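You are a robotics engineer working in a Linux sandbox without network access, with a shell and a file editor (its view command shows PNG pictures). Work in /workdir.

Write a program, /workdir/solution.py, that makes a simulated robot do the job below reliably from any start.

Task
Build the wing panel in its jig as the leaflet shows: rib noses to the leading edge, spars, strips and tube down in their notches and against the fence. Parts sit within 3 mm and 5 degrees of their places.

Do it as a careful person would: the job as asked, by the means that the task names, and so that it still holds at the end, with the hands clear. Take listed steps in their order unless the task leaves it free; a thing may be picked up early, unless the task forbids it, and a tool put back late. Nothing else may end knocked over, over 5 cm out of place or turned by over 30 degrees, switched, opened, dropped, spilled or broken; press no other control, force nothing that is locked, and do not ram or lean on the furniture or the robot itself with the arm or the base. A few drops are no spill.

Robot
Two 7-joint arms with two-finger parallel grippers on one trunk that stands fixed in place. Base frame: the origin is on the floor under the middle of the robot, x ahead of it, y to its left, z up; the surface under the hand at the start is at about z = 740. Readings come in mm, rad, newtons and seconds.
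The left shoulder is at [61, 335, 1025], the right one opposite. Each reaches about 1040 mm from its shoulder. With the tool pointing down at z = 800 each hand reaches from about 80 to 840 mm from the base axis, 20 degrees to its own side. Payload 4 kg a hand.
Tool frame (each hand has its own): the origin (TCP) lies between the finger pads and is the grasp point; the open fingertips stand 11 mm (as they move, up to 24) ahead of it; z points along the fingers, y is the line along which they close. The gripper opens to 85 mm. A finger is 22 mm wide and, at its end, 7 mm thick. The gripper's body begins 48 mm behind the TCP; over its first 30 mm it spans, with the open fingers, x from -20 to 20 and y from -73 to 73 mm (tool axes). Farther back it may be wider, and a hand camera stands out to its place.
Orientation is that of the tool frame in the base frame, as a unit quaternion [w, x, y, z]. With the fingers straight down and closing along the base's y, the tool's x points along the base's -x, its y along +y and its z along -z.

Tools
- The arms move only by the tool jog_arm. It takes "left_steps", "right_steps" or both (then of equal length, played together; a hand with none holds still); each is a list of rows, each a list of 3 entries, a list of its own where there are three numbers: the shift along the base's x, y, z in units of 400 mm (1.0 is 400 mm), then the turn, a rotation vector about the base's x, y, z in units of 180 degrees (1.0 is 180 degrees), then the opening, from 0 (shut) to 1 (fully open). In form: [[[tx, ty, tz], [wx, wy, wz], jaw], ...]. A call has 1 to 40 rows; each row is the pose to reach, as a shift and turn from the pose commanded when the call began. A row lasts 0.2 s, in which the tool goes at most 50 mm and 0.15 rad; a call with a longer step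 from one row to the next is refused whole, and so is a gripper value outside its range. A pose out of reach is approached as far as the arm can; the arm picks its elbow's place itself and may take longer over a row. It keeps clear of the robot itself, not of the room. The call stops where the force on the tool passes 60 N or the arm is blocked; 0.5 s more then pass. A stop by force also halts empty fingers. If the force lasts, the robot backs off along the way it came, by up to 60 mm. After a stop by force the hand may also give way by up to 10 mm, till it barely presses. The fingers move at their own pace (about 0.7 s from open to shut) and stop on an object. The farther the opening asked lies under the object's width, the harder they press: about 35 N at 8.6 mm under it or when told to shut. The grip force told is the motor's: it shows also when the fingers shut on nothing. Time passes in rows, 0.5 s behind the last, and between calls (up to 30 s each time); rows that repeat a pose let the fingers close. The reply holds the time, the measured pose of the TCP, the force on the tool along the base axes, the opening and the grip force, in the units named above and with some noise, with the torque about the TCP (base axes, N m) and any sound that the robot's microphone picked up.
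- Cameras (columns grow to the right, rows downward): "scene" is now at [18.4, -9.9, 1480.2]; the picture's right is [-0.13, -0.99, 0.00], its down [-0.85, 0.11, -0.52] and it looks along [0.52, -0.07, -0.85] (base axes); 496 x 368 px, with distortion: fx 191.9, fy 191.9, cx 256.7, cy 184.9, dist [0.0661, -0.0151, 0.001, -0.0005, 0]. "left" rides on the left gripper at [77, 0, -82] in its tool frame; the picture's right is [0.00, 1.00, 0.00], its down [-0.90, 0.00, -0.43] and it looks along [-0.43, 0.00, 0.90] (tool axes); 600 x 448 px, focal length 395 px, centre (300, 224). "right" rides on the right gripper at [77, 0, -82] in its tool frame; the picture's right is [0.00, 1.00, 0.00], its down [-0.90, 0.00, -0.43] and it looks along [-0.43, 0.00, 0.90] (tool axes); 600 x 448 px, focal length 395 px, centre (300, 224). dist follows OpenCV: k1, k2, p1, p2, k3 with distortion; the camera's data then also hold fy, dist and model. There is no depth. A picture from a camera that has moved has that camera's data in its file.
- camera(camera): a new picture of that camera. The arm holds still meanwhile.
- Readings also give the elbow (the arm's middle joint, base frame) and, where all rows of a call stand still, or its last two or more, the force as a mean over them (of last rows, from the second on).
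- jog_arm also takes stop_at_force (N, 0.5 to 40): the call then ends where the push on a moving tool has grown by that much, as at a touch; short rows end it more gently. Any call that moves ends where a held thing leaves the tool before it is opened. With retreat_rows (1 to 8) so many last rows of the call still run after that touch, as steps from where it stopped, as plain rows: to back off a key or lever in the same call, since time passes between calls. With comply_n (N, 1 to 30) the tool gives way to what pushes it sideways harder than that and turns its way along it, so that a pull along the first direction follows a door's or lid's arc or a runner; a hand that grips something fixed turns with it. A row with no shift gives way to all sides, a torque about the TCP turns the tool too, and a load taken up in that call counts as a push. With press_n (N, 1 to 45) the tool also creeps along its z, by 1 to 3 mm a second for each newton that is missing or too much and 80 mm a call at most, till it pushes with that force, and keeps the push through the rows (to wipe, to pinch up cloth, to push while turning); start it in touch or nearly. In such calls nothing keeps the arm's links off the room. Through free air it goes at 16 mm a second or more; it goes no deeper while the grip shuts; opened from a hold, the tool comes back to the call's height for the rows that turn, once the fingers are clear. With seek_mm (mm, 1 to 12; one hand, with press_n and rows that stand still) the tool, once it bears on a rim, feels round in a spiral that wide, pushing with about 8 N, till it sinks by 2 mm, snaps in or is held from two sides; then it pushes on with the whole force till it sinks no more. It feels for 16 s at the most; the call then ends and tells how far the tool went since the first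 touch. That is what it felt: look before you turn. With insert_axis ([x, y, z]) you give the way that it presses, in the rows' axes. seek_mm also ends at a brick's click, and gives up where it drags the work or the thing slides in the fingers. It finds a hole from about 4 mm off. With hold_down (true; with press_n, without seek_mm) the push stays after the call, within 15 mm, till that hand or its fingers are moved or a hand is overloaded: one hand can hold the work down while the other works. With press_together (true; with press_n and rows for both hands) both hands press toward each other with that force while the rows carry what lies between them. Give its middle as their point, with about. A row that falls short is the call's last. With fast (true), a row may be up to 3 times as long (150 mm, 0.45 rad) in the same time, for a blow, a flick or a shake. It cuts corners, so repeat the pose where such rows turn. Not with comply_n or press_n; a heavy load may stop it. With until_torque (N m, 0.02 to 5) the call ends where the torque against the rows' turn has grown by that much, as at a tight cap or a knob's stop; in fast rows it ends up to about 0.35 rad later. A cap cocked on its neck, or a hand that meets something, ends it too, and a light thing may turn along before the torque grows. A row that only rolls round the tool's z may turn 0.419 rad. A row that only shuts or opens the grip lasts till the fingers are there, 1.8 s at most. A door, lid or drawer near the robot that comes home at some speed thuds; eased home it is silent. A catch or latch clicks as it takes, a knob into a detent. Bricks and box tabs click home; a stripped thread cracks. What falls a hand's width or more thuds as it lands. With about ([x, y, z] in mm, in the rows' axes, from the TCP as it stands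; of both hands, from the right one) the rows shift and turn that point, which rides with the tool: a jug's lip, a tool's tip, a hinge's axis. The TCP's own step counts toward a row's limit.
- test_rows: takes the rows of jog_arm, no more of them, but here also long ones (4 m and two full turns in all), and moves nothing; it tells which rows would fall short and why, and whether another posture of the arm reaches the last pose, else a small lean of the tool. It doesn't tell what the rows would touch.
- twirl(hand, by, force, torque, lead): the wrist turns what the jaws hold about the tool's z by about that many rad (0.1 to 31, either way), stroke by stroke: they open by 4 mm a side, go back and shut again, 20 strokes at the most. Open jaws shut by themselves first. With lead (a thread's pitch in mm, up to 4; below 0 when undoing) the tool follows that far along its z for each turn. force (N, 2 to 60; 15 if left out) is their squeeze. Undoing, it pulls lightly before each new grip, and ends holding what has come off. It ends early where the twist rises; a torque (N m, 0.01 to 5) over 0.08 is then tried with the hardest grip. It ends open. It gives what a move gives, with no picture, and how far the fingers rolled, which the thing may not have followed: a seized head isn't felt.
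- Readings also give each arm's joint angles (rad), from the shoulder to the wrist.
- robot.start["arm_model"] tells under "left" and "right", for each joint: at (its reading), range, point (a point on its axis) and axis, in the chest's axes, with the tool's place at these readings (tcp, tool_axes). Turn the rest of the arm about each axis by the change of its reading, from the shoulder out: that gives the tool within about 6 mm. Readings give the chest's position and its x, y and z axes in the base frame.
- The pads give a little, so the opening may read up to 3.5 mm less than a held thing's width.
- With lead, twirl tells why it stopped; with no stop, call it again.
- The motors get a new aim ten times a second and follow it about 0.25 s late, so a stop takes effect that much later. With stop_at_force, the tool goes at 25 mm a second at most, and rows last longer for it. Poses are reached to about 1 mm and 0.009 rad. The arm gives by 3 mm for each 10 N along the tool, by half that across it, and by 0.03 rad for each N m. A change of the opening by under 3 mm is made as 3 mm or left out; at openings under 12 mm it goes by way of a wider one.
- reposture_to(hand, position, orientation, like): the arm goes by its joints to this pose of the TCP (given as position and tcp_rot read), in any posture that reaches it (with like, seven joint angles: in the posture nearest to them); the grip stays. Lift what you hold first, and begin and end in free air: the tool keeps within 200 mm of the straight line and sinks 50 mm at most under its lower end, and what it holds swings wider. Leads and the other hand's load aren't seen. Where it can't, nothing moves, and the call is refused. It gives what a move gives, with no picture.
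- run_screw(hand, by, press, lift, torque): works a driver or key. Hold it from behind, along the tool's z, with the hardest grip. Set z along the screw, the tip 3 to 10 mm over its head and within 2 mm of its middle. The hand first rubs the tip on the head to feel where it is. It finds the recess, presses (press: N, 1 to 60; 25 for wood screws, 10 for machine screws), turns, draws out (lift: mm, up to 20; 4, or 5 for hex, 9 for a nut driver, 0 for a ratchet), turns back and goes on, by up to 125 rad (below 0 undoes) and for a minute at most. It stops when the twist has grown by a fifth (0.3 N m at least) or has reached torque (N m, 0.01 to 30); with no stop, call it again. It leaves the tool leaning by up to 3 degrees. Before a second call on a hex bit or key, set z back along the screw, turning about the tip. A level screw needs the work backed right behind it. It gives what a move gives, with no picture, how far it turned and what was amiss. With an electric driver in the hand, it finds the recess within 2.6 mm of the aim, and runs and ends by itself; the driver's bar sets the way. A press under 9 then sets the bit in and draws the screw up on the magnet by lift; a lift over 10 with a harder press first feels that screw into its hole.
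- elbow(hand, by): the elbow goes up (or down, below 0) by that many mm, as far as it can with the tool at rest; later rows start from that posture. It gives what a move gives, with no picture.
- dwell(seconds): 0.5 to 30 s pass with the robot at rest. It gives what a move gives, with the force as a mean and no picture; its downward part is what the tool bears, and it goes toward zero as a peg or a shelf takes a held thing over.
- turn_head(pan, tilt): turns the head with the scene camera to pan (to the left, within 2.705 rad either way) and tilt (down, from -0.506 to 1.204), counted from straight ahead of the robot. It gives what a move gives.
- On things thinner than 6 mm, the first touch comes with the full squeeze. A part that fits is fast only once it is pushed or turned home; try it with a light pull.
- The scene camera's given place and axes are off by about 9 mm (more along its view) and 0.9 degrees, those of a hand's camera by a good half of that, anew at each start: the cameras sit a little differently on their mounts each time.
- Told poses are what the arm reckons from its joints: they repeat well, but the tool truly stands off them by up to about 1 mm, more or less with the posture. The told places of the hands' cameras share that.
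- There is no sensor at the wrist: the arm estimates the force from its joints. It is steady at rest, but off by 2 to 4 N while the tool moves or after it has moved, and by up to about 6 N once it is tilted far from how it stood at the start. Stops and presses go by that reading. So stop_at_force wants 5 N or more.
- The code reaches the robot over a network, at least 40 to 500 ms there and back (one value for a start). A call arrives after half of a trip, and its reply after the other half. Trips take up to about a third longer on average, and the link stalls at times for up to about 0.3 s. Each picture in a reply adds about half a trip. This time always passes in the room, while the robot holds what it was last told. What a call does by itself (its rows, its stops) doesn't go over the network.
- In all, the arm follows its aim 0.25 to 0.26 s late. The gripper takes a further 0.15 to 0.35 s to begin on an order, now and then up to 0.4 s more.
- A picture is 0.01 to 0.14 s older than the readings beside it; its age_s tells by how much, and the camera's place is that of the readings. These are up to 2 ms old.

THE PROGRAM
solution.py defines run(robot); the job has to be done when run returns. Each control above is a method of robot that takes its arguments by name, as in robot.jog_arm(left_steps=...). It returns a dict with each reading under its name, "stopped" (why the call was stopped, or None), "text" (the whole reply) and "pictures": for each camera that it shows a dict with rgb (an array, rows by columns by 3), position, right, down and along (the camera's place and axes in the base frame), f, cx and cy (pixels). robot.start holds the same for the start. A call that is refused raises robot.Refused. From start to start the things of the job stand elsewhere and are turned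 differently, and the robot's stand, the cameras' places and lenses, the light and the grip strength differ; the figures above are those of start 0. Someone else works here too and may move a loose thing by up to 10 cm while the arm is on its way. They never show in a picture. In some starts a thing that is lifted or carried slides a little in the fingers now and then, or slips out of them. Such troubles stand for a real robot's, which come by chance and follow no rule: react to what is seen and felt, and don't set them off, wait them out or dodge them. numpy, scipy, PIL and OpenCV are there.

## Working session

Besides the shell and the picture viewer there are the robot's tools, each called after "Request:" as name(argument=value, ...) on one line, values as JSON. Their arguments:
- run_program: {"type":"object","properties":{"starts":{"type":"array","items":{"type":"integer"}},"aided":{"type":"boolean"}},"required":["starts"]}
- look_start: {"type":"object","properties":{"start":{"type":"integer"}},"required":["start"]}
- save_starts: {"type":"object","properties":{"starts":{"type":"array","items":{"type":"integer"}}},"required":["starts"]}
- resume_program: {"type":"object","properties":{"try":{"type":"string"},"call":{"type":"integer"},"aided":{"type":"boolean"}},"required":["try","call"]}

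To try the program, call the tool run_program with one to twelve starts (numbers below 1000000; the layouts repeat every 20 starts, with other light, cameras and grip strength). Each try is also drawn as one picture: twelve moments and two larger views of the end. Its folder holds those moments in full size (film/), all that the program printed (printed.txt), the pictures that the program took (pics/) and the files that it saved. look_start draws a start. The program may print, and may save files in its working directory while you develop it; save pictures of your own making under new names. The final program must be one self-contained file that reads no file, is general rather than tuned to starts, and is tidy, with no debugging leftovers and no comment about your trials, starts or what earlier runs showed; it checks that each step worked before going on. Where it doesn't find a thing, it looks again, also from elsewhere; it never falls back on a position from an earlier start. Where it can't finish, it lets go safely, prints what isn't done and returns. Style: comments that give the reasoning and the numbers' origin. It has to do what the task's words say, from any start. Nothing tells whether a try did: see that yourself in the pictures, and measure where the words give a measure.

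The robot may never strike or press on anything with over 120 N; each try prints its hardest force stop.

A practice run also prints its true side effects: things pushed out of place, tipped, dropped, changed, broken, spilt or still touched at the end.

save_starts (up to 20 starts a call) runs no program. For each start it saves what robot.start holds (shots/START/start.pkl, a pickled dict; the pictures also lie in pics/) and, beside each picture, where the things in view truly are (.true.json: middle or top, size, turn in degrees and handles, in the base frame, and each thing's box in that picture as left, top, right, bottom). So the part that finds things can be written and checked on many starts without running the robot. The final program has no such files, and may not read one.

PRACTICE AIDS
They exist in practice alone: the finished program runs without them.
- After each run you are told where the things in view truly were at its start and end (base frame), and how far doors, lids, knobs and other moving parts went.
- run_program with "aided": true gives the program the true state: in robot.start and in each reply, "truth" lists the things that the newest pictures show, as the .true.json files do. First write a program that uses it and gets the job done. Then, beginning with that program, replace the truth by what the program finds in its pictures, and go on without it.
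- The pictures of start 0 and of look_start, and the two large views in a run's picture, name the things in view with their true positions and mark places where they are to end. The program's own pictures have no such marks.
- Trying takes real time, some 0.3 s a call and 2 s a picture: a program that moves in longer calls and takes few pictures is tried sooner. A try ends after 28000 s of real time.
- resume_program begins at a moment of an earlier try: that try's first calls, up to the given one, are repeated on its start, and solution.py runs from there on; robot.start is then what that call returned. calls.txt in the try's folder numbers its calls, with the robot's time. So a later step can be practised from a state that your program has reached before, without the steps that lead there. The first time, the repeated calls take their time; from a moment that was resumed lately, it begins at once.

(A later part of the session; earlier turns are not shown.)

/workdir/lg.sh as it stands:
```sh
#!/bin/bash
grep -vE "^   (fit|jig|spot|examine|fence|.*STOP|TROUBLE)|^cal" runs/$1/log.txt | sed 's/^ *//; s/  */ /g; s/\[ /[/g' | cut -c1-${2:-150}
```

```bash
cd /workdir && ./lg.sh 021_start41 170
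```

```text
133s call 49 rib 1
grip right side 0 [178. -0. 0.] [13. 0. 26.]
clasp 61 2.9 [-0.3 -0.3 -0.2] [0.6, 0.3, 3.4]
DROP 10 15
PRINT rib 1: it slipped out of the fingers
strays 17 10 [(0.64, [-35, 20, 17, 0, 13, 6], 'T[1.5 0.2 -1.4] y-1 t12'), (0.43, [-26, 15, 47, -3, -5, -170], 'T[-7.1 -0.7 5. ] y2 t12')]
refine 20 0.59 [-34, 19, 15, -1, 12, -2] T[0.7 -0.4 0.4] y-0 t12
HUNT 88 ([-34, 19, 14, -1, 12, -1], 'T[0.4 -0.4 0.7] y-0 t12')
grip right side 0 [179. 12. 1.] [13. 0. 26.]
clasp 94 2.9 [0.3 0.4 0.1] [-0.8, 0.4, 4.3]
lower 104 -0.04 [0.45 -0.29 15.5 -0.12 -0.21 0.08] [-1.1, -0.6, 3.9] 2.9 T[-0.7 0.4 -0.6] y-0 t0
274s call 111 rib 2
grip right side 0 [178. -0. 0.] [13. 0. 23.]
clasp 123 2.9 [-0.5 0.2 0. ] [0.9, 1.1, 2.9]
TILT
DROP 13 16
PRINT rib 2: it slipped out of the fingers
strays 31 9 [(0.55, [-46, 49, 12, -88, 2, -119], 'T[-0.1 3.6 4.4] y0 t90'), (0.54, [-46, 50, -2, -89, 1, -84], 'T[0.3 -0.9 1. ] y1 t90')]
refine 34 0.5 [-46, 50, -1, -89, 0, -85] T[-0. 0.1 0.8] y1 t90
HUNT 150 ([-46, 50, 1, -89, 0, -92], 'T[-0.2 -0.5 0.4] y1 t90')
PRINT rib 2: the fingers cannot get at it
strays 38 9 [(0.55, [-47, 49, 12, -89, -2, -114], 'T[-1.1 4.8 4.7] y1 t90'), (0.54, [-47, 50, 3, -89, 1, -97], 'T[0.2 0.8 1.9] y1 t90')]
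refine 41 0.49 [-46, 50, -1, -89, 0, -85] T[-0.1 -0. 0.7] y1 t90
HUNT 172 ([-46, 50, 0, -89, 0, -93], 'T[-0.1 -0.8 0.4] y1 t90')
PRINT rib 2: the fingers cannot get at it
strays 45 9 [(0.55, [-47, 50, 6, -89, -1, -101], 'T[-0. 2.1 2. ] y1 t90'), (0.53, [-47, 48, 15, -89, 2, -118], 'T[-1.1 6. 6.5] y0 t90')]
refine 48 0.5 [-46, 50, -1, -89, 0, -81] T[-0.1 0.4 0.8] y1 t90
HUNT 194 ([-46, 50, 0, -89, 0, -89], 'T[-0.2 0.1 0.5] y1 t90')
PRINT rib 2: the fingers cannot get at it
GIVEUP rib 2
499s call 194 rib 4
grip right side 0 [178. -0. 0.] [13. 0. 23.]
clasp 206 2.9 [0.1 -0.5 0. ] [1.2, -0.1, 3.5]
DROP 1 11
PRINT rib 4: it slipped out of the fingers
strays 55 8 [(0.58, [-110, -214, -10, -2, 1, 0], 'T[-0.7 -0.4 -3.4] y0 t0'), (0.53, [-114, -214, 12, -1, 0, -180], 'T[3.9 0.5 -2.2] y0 t0')]
refine 58 0.59 [-110, -214, -13, -2, 0, -1] T[-0. -0.7 -0.6] y0 t0
HUNT 234 ([-110, -214, -13, -1, 0, 0], 'T[-0.1 -1. -0.6] y0 t0')
grip right side 0 [179. 0. 0.] [13. 0. 23.]
clasp 240 2.9 [-0.2 -0. 0.3] [1.0, 0.1, 3.4]
lower 250 -0.11 [0.13 0.14 -0.11 -0. -0.32 0.15] [-1.0, -1.0, 6.2] 3.1 T[-0.1 0. -0.9] y-0 t0
651s call 257 rib 5
grip right side 0 [178. -0. 0.] [13. 0. 23.]
clasp 269 2.9 [-0.2 -0.3 -0.3] [1.0, -0.6, 2.5]
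TILT
DROP 6 15
PRINT rib 5: it slipped out of the fingers
strays 69 10 [(0.4, [-75, -261, 19, 10, 17, 98], 'T[0.3 -2.7 0.8] y-87 t89'), (0.37, [-122, -287, 4, -2, -2, 7], 'T[0.1 0.7 -1.1] y0 t13')]
refine 72 0.39 [-77, -261, 15, 10, 18, 80] T[1. -2.7 0.1] y-86 t89
HUNT 296 ([-76, -261, 15, 10, 16, 89], 'T[0.4 -0.2 0.4] y-87 t89')
grip right side 90 [-170. 16. 1.] [0. 4. 14.]
BLOCKED clasp 304 36.8 [0.3 -0.3 -31.8] [0.2, 1.6, 0.8]
grip right side 90 [-170. 16. 1.] [19. 4. 14.]
PRINT rib 5: the fingers shut to 31.2 mm, not 27.5
strays 78 9 [(0.36, [-126, -223, -4, 0, 1, 66], 'T[1. -6.4 50.8] y0 t0'), (0.36, [-125, -223, 0, -1, 2, 101], 'T[1.3 27.9 43.8] y1 t0')]
refine 81 0.34 [-69, -257, 14, 8, 18, 96] T[0.9 -0.9 1.2] y-99 t93
refine 85 0.39 [-125, -223, 0, -1, 0, 108] T[1.4 35. 40.3] y1 t0
HUNT 350 ([-125, -222, -2, -1, 0, 91], 'T[1.5 19.5 48.8] y1 t0')
grip left side 90 [179. 0. -1.] [0. 4. 14.]
PRINT rib 5: the left arm did not get there: it fell short
strays 89 10 [(0.36, [-126, -223, 1, 179, 0, -104], 'T[-2.1 -29.5 42.4] y-180 t0'), (0.36, [-126, -224, -1, -1, 0, 27], 'T[2.1 -46. 29.3] y0 t0')]
refine 92 0.39 [-125, -223, 1, -1, 0, 108] T[1. 34.1 40.3] y1 t0
HUNT 378 ([-125, -222, -2, -1, 0, 90], 'T[1.7 17.8 49.1] y1 t0')
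grip left side 90 [179. 0. 0.] [0. 4. 14.]
PRINT rib 5: the fingers shut to 0.0 mm, not 27.4
GIVEUP rib 5
970s call 388 leading edge
grip left side 0 [175. -0. 0.] [0. 20. 9.]
clasp 401 12.0 [-0.4 0.2 0.1] [-0.4, 1.8, 0.1]
DROP 7 14
PRINT leading edge: it slipped out of the fingers
strays 100 9 [(0.68, [-58, 222, 43, 44, -15, 173], 'T[-2.4 0. -1.4] y-2 t168'), (0.66, [-56, 224, 31, -136, 15, 8], 'T[2.2 1.1 -0.1] y178 t168')]
refine 103 0.62 [-57, 222, 29, -138, 5, 9] T[1.4 0.9 1.8] y180 t168
HUNT 428 ([-59, 223, 44, -139, -5, -171], 'T[0.7 -1.3 -0.3] y-179 t168')
grip left side 0 [130. 15. 5.] [0. 20. 13.]
clasp 434 12.0 [0.3 0.2 0. ] [-0.1, 1.5, -2.0]
lower 456 -5.27 [0.04 -0.22 -5.27 -0.29 -0.19 -0.03] [0.8, 3.9, 0.2] 12.0 T[-3.4 -1.3 10.7] y180 t180
UNSEATED
strays 111 8 [(0.77, [89, -1, 9, 0, -47, 1], 'T[0.9 0.8 1.4] y-180 t132'), (0.75, [73, -2, 19, -178, -74, -2], 'T[-6.1 -1. 1.4] y-3 t132')]
refine 114 0.76 [84, -1, 22, -180, -28, 180] T[-2.5 0.2 -0.7] y-0 t132
HUNT 485 ([77, 1, 12, 0, 47, 0], 'T[1. -1. -0.2] y180 t132')
grip left side 0 [98. -16. 26.] [0. 20. 11.]
clasp 491 12.0 [0.8 1. -0.5] [-2.0, 0.9, 1.2]
lower 512 -10.08 [0.2 -0.75 -10.08 -0.11 0.01 -0.01] [-0.1, 0.8, -0.4] 12.0 T[0.4 -2.1 10.6] y180 t178
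1316s call 519 trailing edge
grip left side 0 [175. -0. 0.] [0. 20. 5.]
clasp 532 24.8 [-0.1 -0.1 0.5] [-1.1, 1.6, 2.4]
DROP 13 15
PRINT trailing edge: it slipped out of the fingers
strays 125 12 [(0.73, [-85, 53, 33, 13, -22, 5], 'T[0.4 -0.7 -2.1] y1 t4'), (0.67, [-85, 51, 36, 15, 8, -176], 'T[0.1 -0.3 -3.9] y-1 t4')]
refine 128 0.76 [-86, 53, 37, -167, 23, 175] T[-0.1 -1.1 -2.5] y-179 t4
HUNT 559 ([-85, 53, 37, -167, 12, 176], 'T[0.2 -1.2 -3. ] y-180 t4')
grip right side 180 [106. 14. -12.] [0. -0. 1.]
clasp 568 25.9 [-0.2 -0.5 0.6] [0.3, 0.0, 3.7]
PLAN 570 [0. 60. 5.] [0. -45. 90.] [14. -44. -80.] {'right': 30, 'left': 30}
PRINT trailing edge: the right arm did not get there: it fell short
strays 133 12 [(0.72, [-85, 52, 37, -168, 23, 175], 'T[-0.4 -1. -2.8] y-177 t4'), (0.69, [-84, 53, 36, 15, 9, -175], 'T[0.3 1.2 -3.8] y-0 t4')]
refine 136 0.75 [-85, 53, 38, -167, 23, 175] T[-0.1 -1.5 -1.8] y-178 t4
HUNT 604 ([-85, 53, 37, -166, 12, 176], 'T[-0. -1.4 -2.7] y-179 t4')
grip right side 180 [108. 20. -13.] [0. 41. 0.]
j7 -162 -145 [108. 19.96 -12.81] 0.19178079275692994
PRINT trailing edge: the fingers shut to 26.4 mm, not 25.0
strays 141 12 [(0.73, [-85, 54, 33, 13, -20, 5], 'T[0.1 -1.5 -1.9] y2 t4'), (0.68, [-84, 53, 35, 15, 8, -176], 'T[-0.7 1. -4.5] y-0 t4')]
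refine 144 0.74 [-85, 52, 38, -167, 22, 175] T[0.5 -0.7 -2.3] y-178 t4
HUNT 637 ([-85, 53, 37, -166, 12, 176], 'T[0.6 -1.1 -2.7] y-179 t4')
grip right side 180 [106. 10. -12.] [0. -41. 2.]
j7 -161 -143 [105.78 10.12 -11.87] 0.42894551370704903
PRINT trailing edge: the fingers shut to 26.4 mm, not 25.0
GIVEUP trailing edge
1703s call 647 joiner tube
grip left side 0 [133. -0. 0.] [0. -16. 10.]
clasp 661 7.9 [-0. 0.2 -0.8] [-0.1, 0.3, 1.9]
DROP 7 9
PRINT joiner tube: it slipped out of the fingers
strays 152 13 [(0.64, [-175, 91, -12, -11, 1, 2], 'T[0.3 -1.2 -0.9] y-180 t0'), (0.57, [80, 98, 22, -180, 21, 157], 'T[248.8 17.9 -63.3] y-11 t0')]
j7 -160 130 [-116.36 15.86 15.84] 0.39038625366472957
refine 155 0.64 [-180, 92, -10, -22, -84, -170] T[1.8 1.4 1. ] y-169 t0
HUNT 688 ([-180, 92, -9, -11, -85, 179], 'T[0.6 1. 1.1] y180 t0')
grip left side 0 [78. -0. 5.] [0. -16. 10.]
clasp 694 7.9 [0.4 -0.2 -0.8] [0.3, 0.4, 1.3]
lower 710 -7.99 [0.76 -0.09 -7.99 0.2 -0.24 -0.05] [-1.2, 2.2, 3.0] 7.9 T[0.3 -1.7 6.5] y180 t20
UNSEATED
strays 163 20 [(0.65, [2, 117, 15, -5, -12, 24], 'T[-0.5 1.3 4. ] y-175 t22'), (0.58, [75, -40, 24, -177, -74, -3], 'T[17.4 -154.3 -77.7] y-3 t22')]
refine 166 0.58 [0, 114, 24, -177, -6, 158] T[-0.3 -0.5 -2. ] y-3 t22
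HUNT 739 ([0, 114, 25, -179, -2, 158], 'T[-0.1 -0.9 -1.1] y-1 t22')
grip left side 0 [90. 22. 2.] [0. -16. 10.]
clasp 745 7.9 [0.2 -0. -0.1] [-1.3, 0.5, 2.6]
lower 763 -7.96 [-0.66 0.62 -7.96 0.16 -0. 0.11] [0.6, 2.5, 4.6] 7.9 T[0.8 -2.8 5.7] y180 t20
UNSEATED
strays 174 13 [(0.65, [-3, 115, 17, -117, -63, -64], 'T[3.8 -2.3 -0.6] y-62 t22'), (0.55, [95, 24, 3, 0, -24, -178], 'T[-79.1 -93.5 -58.5] y-179 t22')]
refine 177 0.57 [-1, 115, 25, 4, 7, -157] T[0.8 -0. -1.8] y177 t22
HUNT 792 ([-1, 115, 26, 1, 0, -158], 'T[0.2 0.9 -0.5] y180 t22')
grip left side 0 [91. 22. 0.] [0. 24. 10.]
clasp 798 7.9 [0.1 -0.3 0.2] [0.1, 3.0, 2.8]
lower 814 14.63 [0.76 -0.27 14.63 0.02 0.32 0.07] [0.2, 0.5, 0.4] 7.9 T[0.3 -1.8 -0.8] y180 t0
lower 822 14.17 [0.46 -0.63 14.17 0.04 0.32 0.04] [-0.9, 4.2, 3.4] 7.9 T[0.5 -1.4 -0.4] y180 t0
lower 830 13.43 [0.4 0.18 13.43 0.22 0. 0.02] [-1.3, 1.8, 0.3] 7.9 T[-0.4 -2. -0.6] y180 t1
PRINT joiner tube: it does not go into its place
GIVEUP joiner tube
2151s call 837 wing tip
grip right side 0 [101. 12. -0.] [-64. 1. 15.]
clasp 851 26.8 [0.2 0.1 0.1] [0.7, 1.1, 3.4]
DROP 9 10
PRINT wing tip: it slipped out of the fingers
strays 191 13 [(0.58, [-9, -171, 23, 0, 1, -33], ''), (0.56, [73, -53, 33, -89, 2, -66], '')]
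refine 194 0.63 [-12, -171, 23, 0, 0, -29] 
HUNT 878 ([-12, -171, 23, 0, 0, -27], '')
grip right side 0 [-180. 0. 25.] [-64. 1. 12.]
clasp 884 27.1 [0.2 -0.2 0.3] [0.0, -0.3, 4.6]
lower 895 0.46 [0.6 -0.05 13.69 -0.11 -0.2 0.06] [3.5, 1.7, 3.6] 27.1 
end 2314.8
```

View /workdir/runs/021_start41/film.png

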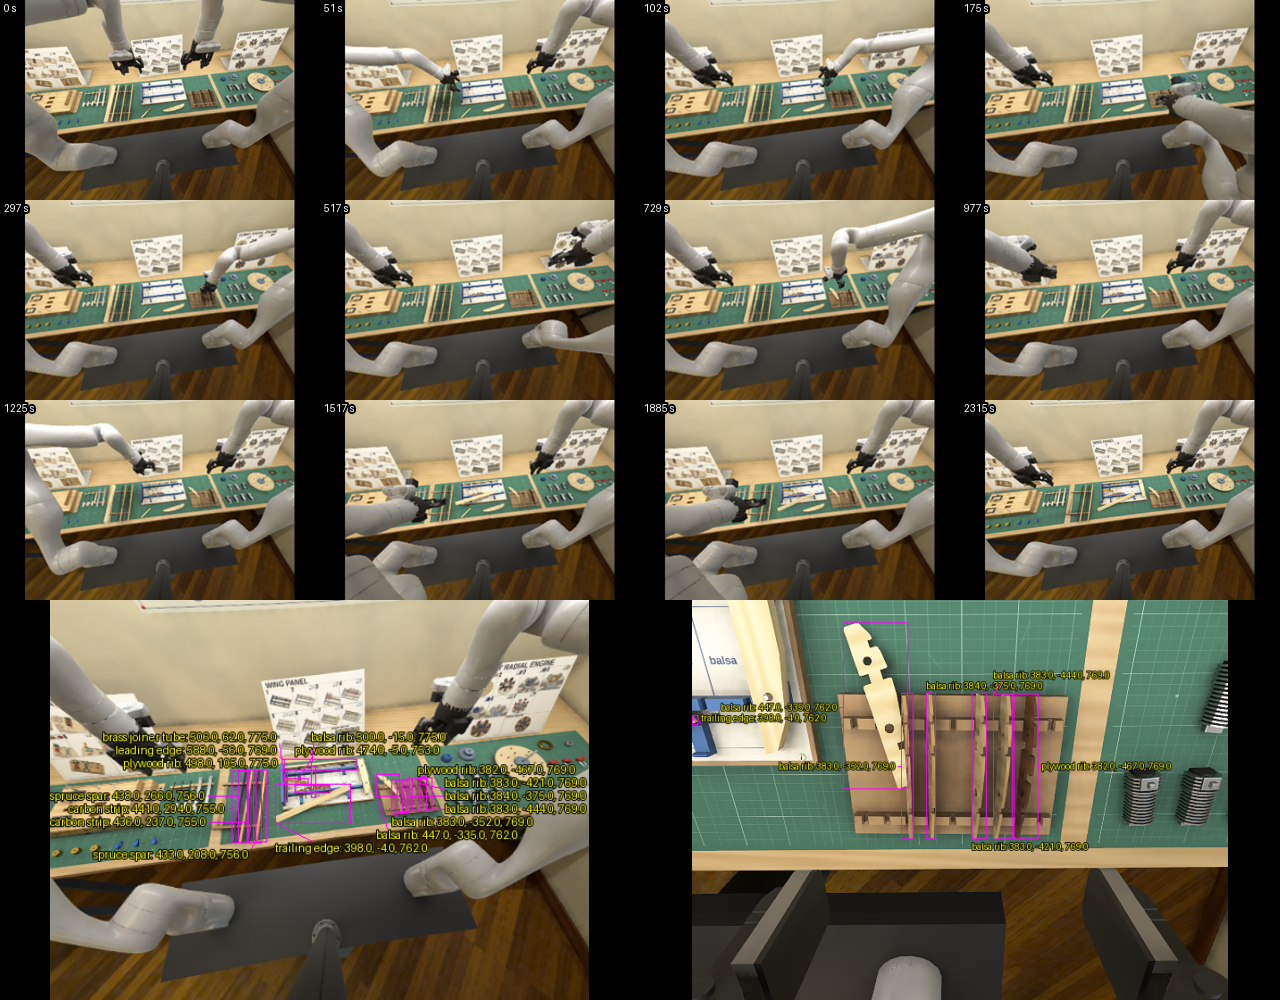

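```bash
cd /workdir && ./lg.sh 021_start42 170
```

```text
129s call 49 rib 1
grip right side 0 [-180. -32. 0.] [13. 0. 30.]
clasp 61 2.8 [-0.4 -0.4 -0.4] [-2.7, -1.2, 2.1]
DROP 10 15
PRINT rib 1: it slipped out of the fingers
strays 17 9 [(0.66, [-20, 21, 17, 0, 1, 7], 'T[-1.8 2.1 0.6] y-0 t0'), (0.54, [-22, 18, 22, 2, 2, 8], 'T[0. 4.6 -4.1] y-2 t0')]
refine 20 0.6 [-21, 20, 18, 0, 0, 0] T[-0.9 1.2 -0.2] y0 t0
HUNT 88 ([-20, 20, 18, 0, 0, 0], 'T[-1.1 0.9 0.2] y0 t0')
grip right side 0 [-180. -32. 1.] [13. 0. 30.]
clasp 94 2.8 [-0. -0.1 -0.1] [-1.5, -1.6, 1.7]
lower 104 0.33 [0.42 -0.06 16.04 -0.05 -0.24 -0. ] [-1.8, -1.9, 2.7] 2.8 T[-1.6 0.9 -2. ] y0 t0
UNSEATED
strays 28 7 [(0.37, [6, 155, 13, 8, 8, 2], 'T[-2.5 6.7 -5.2] y-7 t0'), (0.35, [5, 142, 25, -6, -6, -90], 'T[-3.5 2.8 4.9] y7 t0')]
refine 31 0.42 [20, 160, 2, 180, -2, 1] T[16.6 -1. 5. ] y-180 t0
HUNT 133 ([21, 160, 3, 180, -3, 1], 'T[18.3 -1. 4.1] y-180 t0')
PRINT rib 1: the fingers cannot get at it
strays 35 8 [(0.37, [7, 157, 10, 5, 5, 0], 'T[-3.5 4.7 -2.5] y-5 t0'), (0.37, [5, 152, 15, 6, 7, 2], 'T[-1. 9.1 -7.5] y-6 t0')]
refine 38 0.51 [5, 160, 8, 0, 0, -2] T[-1.3 1. -0.3] y0 t0
HUNT 155 ([5, 160, 8, 0, 0, -2], 'T[-1.4 0.9 -0.3] y0 t0')
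PRINT rib 1: the fingers cannot get at it
GIVEUP rib 1
379s call 155 rib 2
grip right side 0 [-180. -22. 0.] [13. 0. 26.]
clasp 167 3.2 [0.3 -0.2 -0.7] [-1.0, -0.2, 2.4]
TILT
DROP 13 16
PRINT rib 2: it slipped out of the fingers
strays 45 11 [(0.43, [-12, 61, 21, 32, 0, -99], 'T[-1.9 -0.3 1.2] y153 t90'), (0.35, [-14, 61, 15, 33, 5, -58], 'T[-0.8 4. -0.1] y152 t90')]
refine 48 0.5 [-13, 61, 20, 33, 1, -95] T[-1.4 0.4 1. ] y153 t90
HUNT 194 ([-13, 60, 21, 32, 0, -93], 'T[-0.9 1.5 1.2] y153 t90')
grip left side -90 [-148. -0. 3.] [-0. -4. 14.]
clasp 202 26.8 [-0.1 -0.1 0.2] [-1.0, -1.1, 1.4]
PLAN 204 [-35. -0. 27.] [-21. 16. -41.] [-3. -0. 47.] {'left': 30, 'right': 55.0}
clasp 216 3.2 [-0.1 0.1 0.4] [-2.7, -0.5, 1.0]
lower 229 -0.33 [-0.11 -0.29 -0.33 -0.17 -0.02 0.16] [-1.8, -2.0, 5.9] 3.2 T[-0.8 1.4 -1.5] y0 t0
594s call 236 rib 4
grip right side 0 [-180. -8. 0.] [13. 0. 24.]
clasp 248 2.8 [0. -0.4 0.1] [-0.9, -1.0, 0.4]
DROP 1 10
PRINT rib 4: it slipped out of the fingers
strays 60 7 [(0.44, [-58, -209, -13, 0, 2, 3], 'T[-1. 1.5 -0.8] y-0 t0'), (0.43, [-59, -209, -6, -180, -4, -10], 'T[-0.5 -2. -7.8] y179 t0')]
refine 63 0.52 [-58, -209, -14, -1, 0, -1] T[-0.8 1.2 -0.2] y-0 t0
HUNT 276 ([-58, -209, -14, 0, 1, 2], 'T[-0.8 0.9 -0.1] y-0 t0')
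grip right side 0 [179. -7. -2.] [13. 0. 24.]
clasp 282 3.2 [-0.5 -1.5 -1.5] [-1.3, 0.3, 4.6]
lower 293 0.62 [0.2 0.01 0.62 0.02 0.2 0.13] [-0.3, -0.5, 3.7] 2.8 T[-1.2 1. -2.6] y0 t0
732s call 300 rib 5
grip right side 0 [-180. -2. 0.] [13. 0. 23.]
clasp 312 2.8 [-0.1 0.3 -0.1] [-0.5, 0.2, 0.1]
TILT
DROP 6 15
PRINT rib 5: it slipped out of the fingers
strays 74 9 [(0.44, [-39, -273, 7, 4, -9, -2], 'T[1.7 2.1 1.2] y0 t8'), (0.42, [-53, -273, 31, -177, 20, 174], 'T[-9. 0.5 -0.4] y-179 t8')]
refine 77 0.51 [-38, -271, 8, 4, -8, -2] T[0.3 1. -0.2] y-0 t8
HUNT 338 ([-39, -271, 8, 4, -8, -1], 'T[0.3 0.8 -0.4] y0 t8')
grip right side 0 [-176. -10. 1.] [13. 0. 23.]
clasp 344 3.2 [1.1 -0.8 -3.4] [-1.4, -0.5, 6.6]
lower 355 0.21 [0.54 0.27 0.21 0.13 0.09 -0.2 ] [-2.5, -3.0, 8.4] 3.2 T[-1.5 0.4 -2.1] y0 t0
871s call 362 leading edge
grip left side 0 [178. -0. 0.] [0. 20. 9.]
clasp 378 12.0 [-0.1 0.1 -0.2] [-0.9, 0.3, 2.2]
DROP 7 15
PRINT leading edge: it slipped out of the fingers
strays 89 9 [(0.77, [-96, 199, 17, 112, 16, 175], 'T[0.2 -2.3 1.4] y-179 t145'), (0.76, [-97, 197, 14, -68, -14, -175], 'T[-0.5 0.3 -2.1] y1 t145')]
refine 92 0.77 [-92, 195, 2, -68, -19, 5] T[-0.7 -3.1 0.8] y1 t145
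HUNT 405 ([-94, 194, 3, 110, 34, -6], 'T[-0.8 0.9 -0.8] y-177 t145')
grip left side 0 [-157. -5. 25.] [0. 20. 9.]
clasp 412 11.6 [0.3 0.1 -7.1] [-2.5, -3.0, 1.6]
lower 430 -5.96 [0.69 -0.07 -5.96 -0.01 -0.08 0.08] [-1.3, -1.2, 7.3] 11.6 T[-0.7 -0.9 5.9] y180 t170
1053s call 437 trailing edge
grip left side 0 [178. -0. 0.] [0. 20. 5.]
clasp 450 24.8 [0.2 0.1 -0.2] [2.1, -1.3, 1.6]
DROP 13 15
PRINT trailing edge: it slipped out of the fingers
strays 103 12 [(0.72, [-98, 51, 18, 10, -31, 0], 'T[-0.4 -1.7 -2.1] y0 t13'), (0.65, [-99, 49, 25, -169, 31, -178], 'T[2.5 0.1 -0.3] y179 t13')]
refine 106 0.74 [-100, 50, 22, -170, 34, 180] T[1.2 -1.2 -2.5] y-180 t13
HUNT 477 ([-99, 50, 23, -170, 28, -179], 'T[2. -0.9 -1.3] y180 t13')
grip right side 180 [-80. 1. 25.] [0. -0. 3.]
clasp 485 26.0 [-0.4 -0.3 -0.2] [-1.7, -0.3, 2.3]
PLAN 487 [0. 60. 5.] [-6. -30. 87.] [174. 30. 93.] {'right': 55.0, 'left': 55.0}
clasp 499 26.0 [0.2 -0.2 -0.3] [-3.5, -2.7, 0.5]
lower 518 0.68 [0.35 0.34 0.68 -0. -0. -0.09] [0.2, -0.5, 0.7] 26.0 T[-0.6 -1.5 -3.4] y0 t170
UNSEATED
strays 115 9 [(0.68, [-86, -3, 15, 0, 24, -180], 'T[-0.6 -2.8 -0.7] y-0 t170'), (0.62, [-83, -9, 14, -179, -39, 179], 'T[2.2 8.7 0.5] y179 t170')]
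refine 118 0.66 [-86, 2, 19, 0, 25, 180] T[1.2 1.6 2.7] y0 t170
HUNT 547 ([-86, 2, 19, 0, 18, 180], 'T[0.4 1.5 2.8] y0 t170')
PRINT trailing edge: the fingers cannot get at it
strays 122 11 [(0.69, [-86, 0, 14, 0, 23, -180], 'T[-1.6 -0.5 -1.8] y-0 t170'), (0.6, [-90, -6, 16, 2, 46, 3], 'T[4.7 6.3 -6.3] y-2 t170')]
refine 125 0.64 [-86, 1, 19, 0, 23, 180] T[0.9 1.2 2.4] y0 t170
HUNT 568 ([-86, 0, 19, 0, 19, 180], 'T[0.4 0.2 2.7] y-0 t170')
PRINT trailing edge: the fingers cannot get at it
GIVEUP trailing edge
1379s call 568 joiner tube
grip left side 0 [-113. -0. 0.] [0. -16. 10.]
clasp 580 8.0 [-0.1 -0.4 0.1] [0.2, -2.1, 0.8]
DROP 18 24
PRINT joiner tube: it slipped out of the fingers
strays 132 16 [(0.59, [-199, -1, -4, 65, 12, 180], 'T[-0.6 -0.7 0. ] y180 t0'), (0.54, [-112, -32, 0, 2, 85, 1], 'T[-0.4 30. -92.7] y-117 t0')]
refine 135 0.65 [-200, 0, -4, 65, -5, -179] T[-1.9 0. -0.2] y180 t0
HUNT 607 ([-199, -1, -3, 65, 1, 180], 'T[-1.4 -0.3 0.8] y180 t0')
grip left side 0 [-25. 0. -1.] [0. -16. 10.]
clasp 613 8.0 [0.1 0.1 0.1] [-0.5, -1.3, 1.1]
lower 634 0.61 [0.08 -0.33 0.61 -0.11 0.08 -0.09] [1.3, 0.1, 2.1] 8.0 T[-0.6 -1.6 -0.6] y0 t1
UNSEATED
strays 143 16 [(0.63, [0, 102, 21, -4, -13, -156], 'T[-1.3 -1.6 -4.4] y4 t21'), (0.56, [-104, -26, 0, 14, 82, -166], 'T[-3.8 -129.1 -108.2] y-14 t21')]
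refine 146 0.58 [-1, 103, 24, 3, 7, -159] T[-0.2 0.9 -1.7] y-3 t21
HUNT 663 ([-1, 103, 26, 0, -2, -159], 'T[-0.6 0.9 -0.3] y0 t21')
grip left side 0 [91. 21. -2.] [0. -16. 10.]
clasp 669 8.0 [-0.1 0. 0.4] [1.4, 0.5, 1.8]
lower 685 0.97 [0.55 -0.36 0.97 0.09 -0. 0.11] [-0.2, 1.5, 0.9] 8.0 T[-0.1 -1. -0.8] y-0 t1
UNSEATED
strays 154 18 [(0.63, [2, 108, 15, 175, 13, -24], 'T[0.9 -1.5 3.4] y-175 t22'), (0.57, [-108, -23, 3, -180, 7, 179], 'T[-109.4 128.8 -8.4] y180 t22')]
refine 157 0.58 [-5, 107, 23, -70, -67, -108] T[0.3 1.2 0.6] y71 t22
HUNT 714 ([-4, 107, 23, -86, -68, -93], 'T[-0.6 1.3 0.2] y86 t22')
grip left side 0 [91. 0. 1.] [0. 24. 14.]
BLOCKED clasp 720 17.2 [11.8 0.2 -29.7] [-2.3, -0.5, -0.5]
grip left side 0 [90. 22. 1.] [0. -16. 10.]
clasp 727 8.0 [0.3 0.1 0.6] [0.9, 0.2, 1.9]
lower 742 1.14 [-0.04 -0.12 1.14 0.01 -0.08 -0.06] [-0.1, 0.3, 0.9] 8.0 T[-0.7 -1.8 -1. ] y0 t1
UNSEATED
GIVEUP joiner tube
1815s call 749 wing tip
grip right side 0 [-109. -0. 0.] [-64. 1. 12.]
clasp 761 26.8 [0.1 -0.2 -0.1] [0.4, -1.0, 1.2]
DROP 12 14
PRINT wing tip: it slipped out of the fingers
strays 169 12 [(0.57, [-1, -187, 19, -45, 14, 148], ''), (0.57, [-93, -61, 1, 90, -1, 65], '')]
refine 172 0.56 [-5, -188, 17, -45, 13, 179] 
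HUNT 788 ([-5, -188, 19, -45, 13, -176], '')
grip left side 180 [134. 3. -4.] [-0. -1. 2.]
clasp 796 32.0 [0.3 0.3 -0.3] [1.4, -0.3, 0.7]
PLAN 798 [-64. 1. 12.] [-159. 58. 72.] [-179. 60. -91.] {'left': 55.0, 'right': 55.0}
PRINT wing tip: the left arm did not get there: it fell short
strays 177 8 [(0.58, [-92, 65, 1, 90, 0, 64], ''), (0.58, [-82, -40, 8, -90, -1, 117], '')]
refine 180 0.56 [-5, -187, 17, -45, 12, 179] 
HUNT 834 ([-5, -188, 19, -45, 13, -175], '')
grip left side 180 [134. -1. -5.] [22. -1. 2.]
BLOCKED clasp 842 46.4 [7.6 0.2 -31.4] [-0.3, -0.6, 0.2]
grip left side 180 [135. 7. -5.] [-22. -1. 3.]
clasp 850 32.0 [-0.2 0.2 0.4] [-0.6, -0.1, 3.1]
PLAN 852 [-64. 1. 12.] [-167. 59. 78.] [-179. 60. -92.] {'left': 55.0, 'right': 55.0}
clasp 864 27.2 [-0.2 0.4 -0.1] [-5.7, -2.0, 1.8]
lower 877 -0.55 [0.1 -0.41 9.44 0.01 0.13 -0.07] [-2.2, 1.0, 1.5] 26.8 
UNSEATED
strays 190 14 [(0.59, [-92, -63, 4, 90, -1, 64], ''), (0.56, [-83, 53, 23, 90, 1, -122], '')]
refine 193 0.55 [0, -178, 21, 3, -6, -2] 
HUNT 905 ([0, -178, 22, 3, -6, -5], '')
grip right side 0 [-177. -6. 5.] [-64. 1. 12.]
clasp 911 27.2 [-0.7 -0.4 -0.6] [-2.3, 0.3, 2.6]
lower 922 -0.01 [0.14 0.01 11.72 0.12 0.19 -0.02] [-1.0, -0.1, 0.5] 27.2 
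end 2259.0
```

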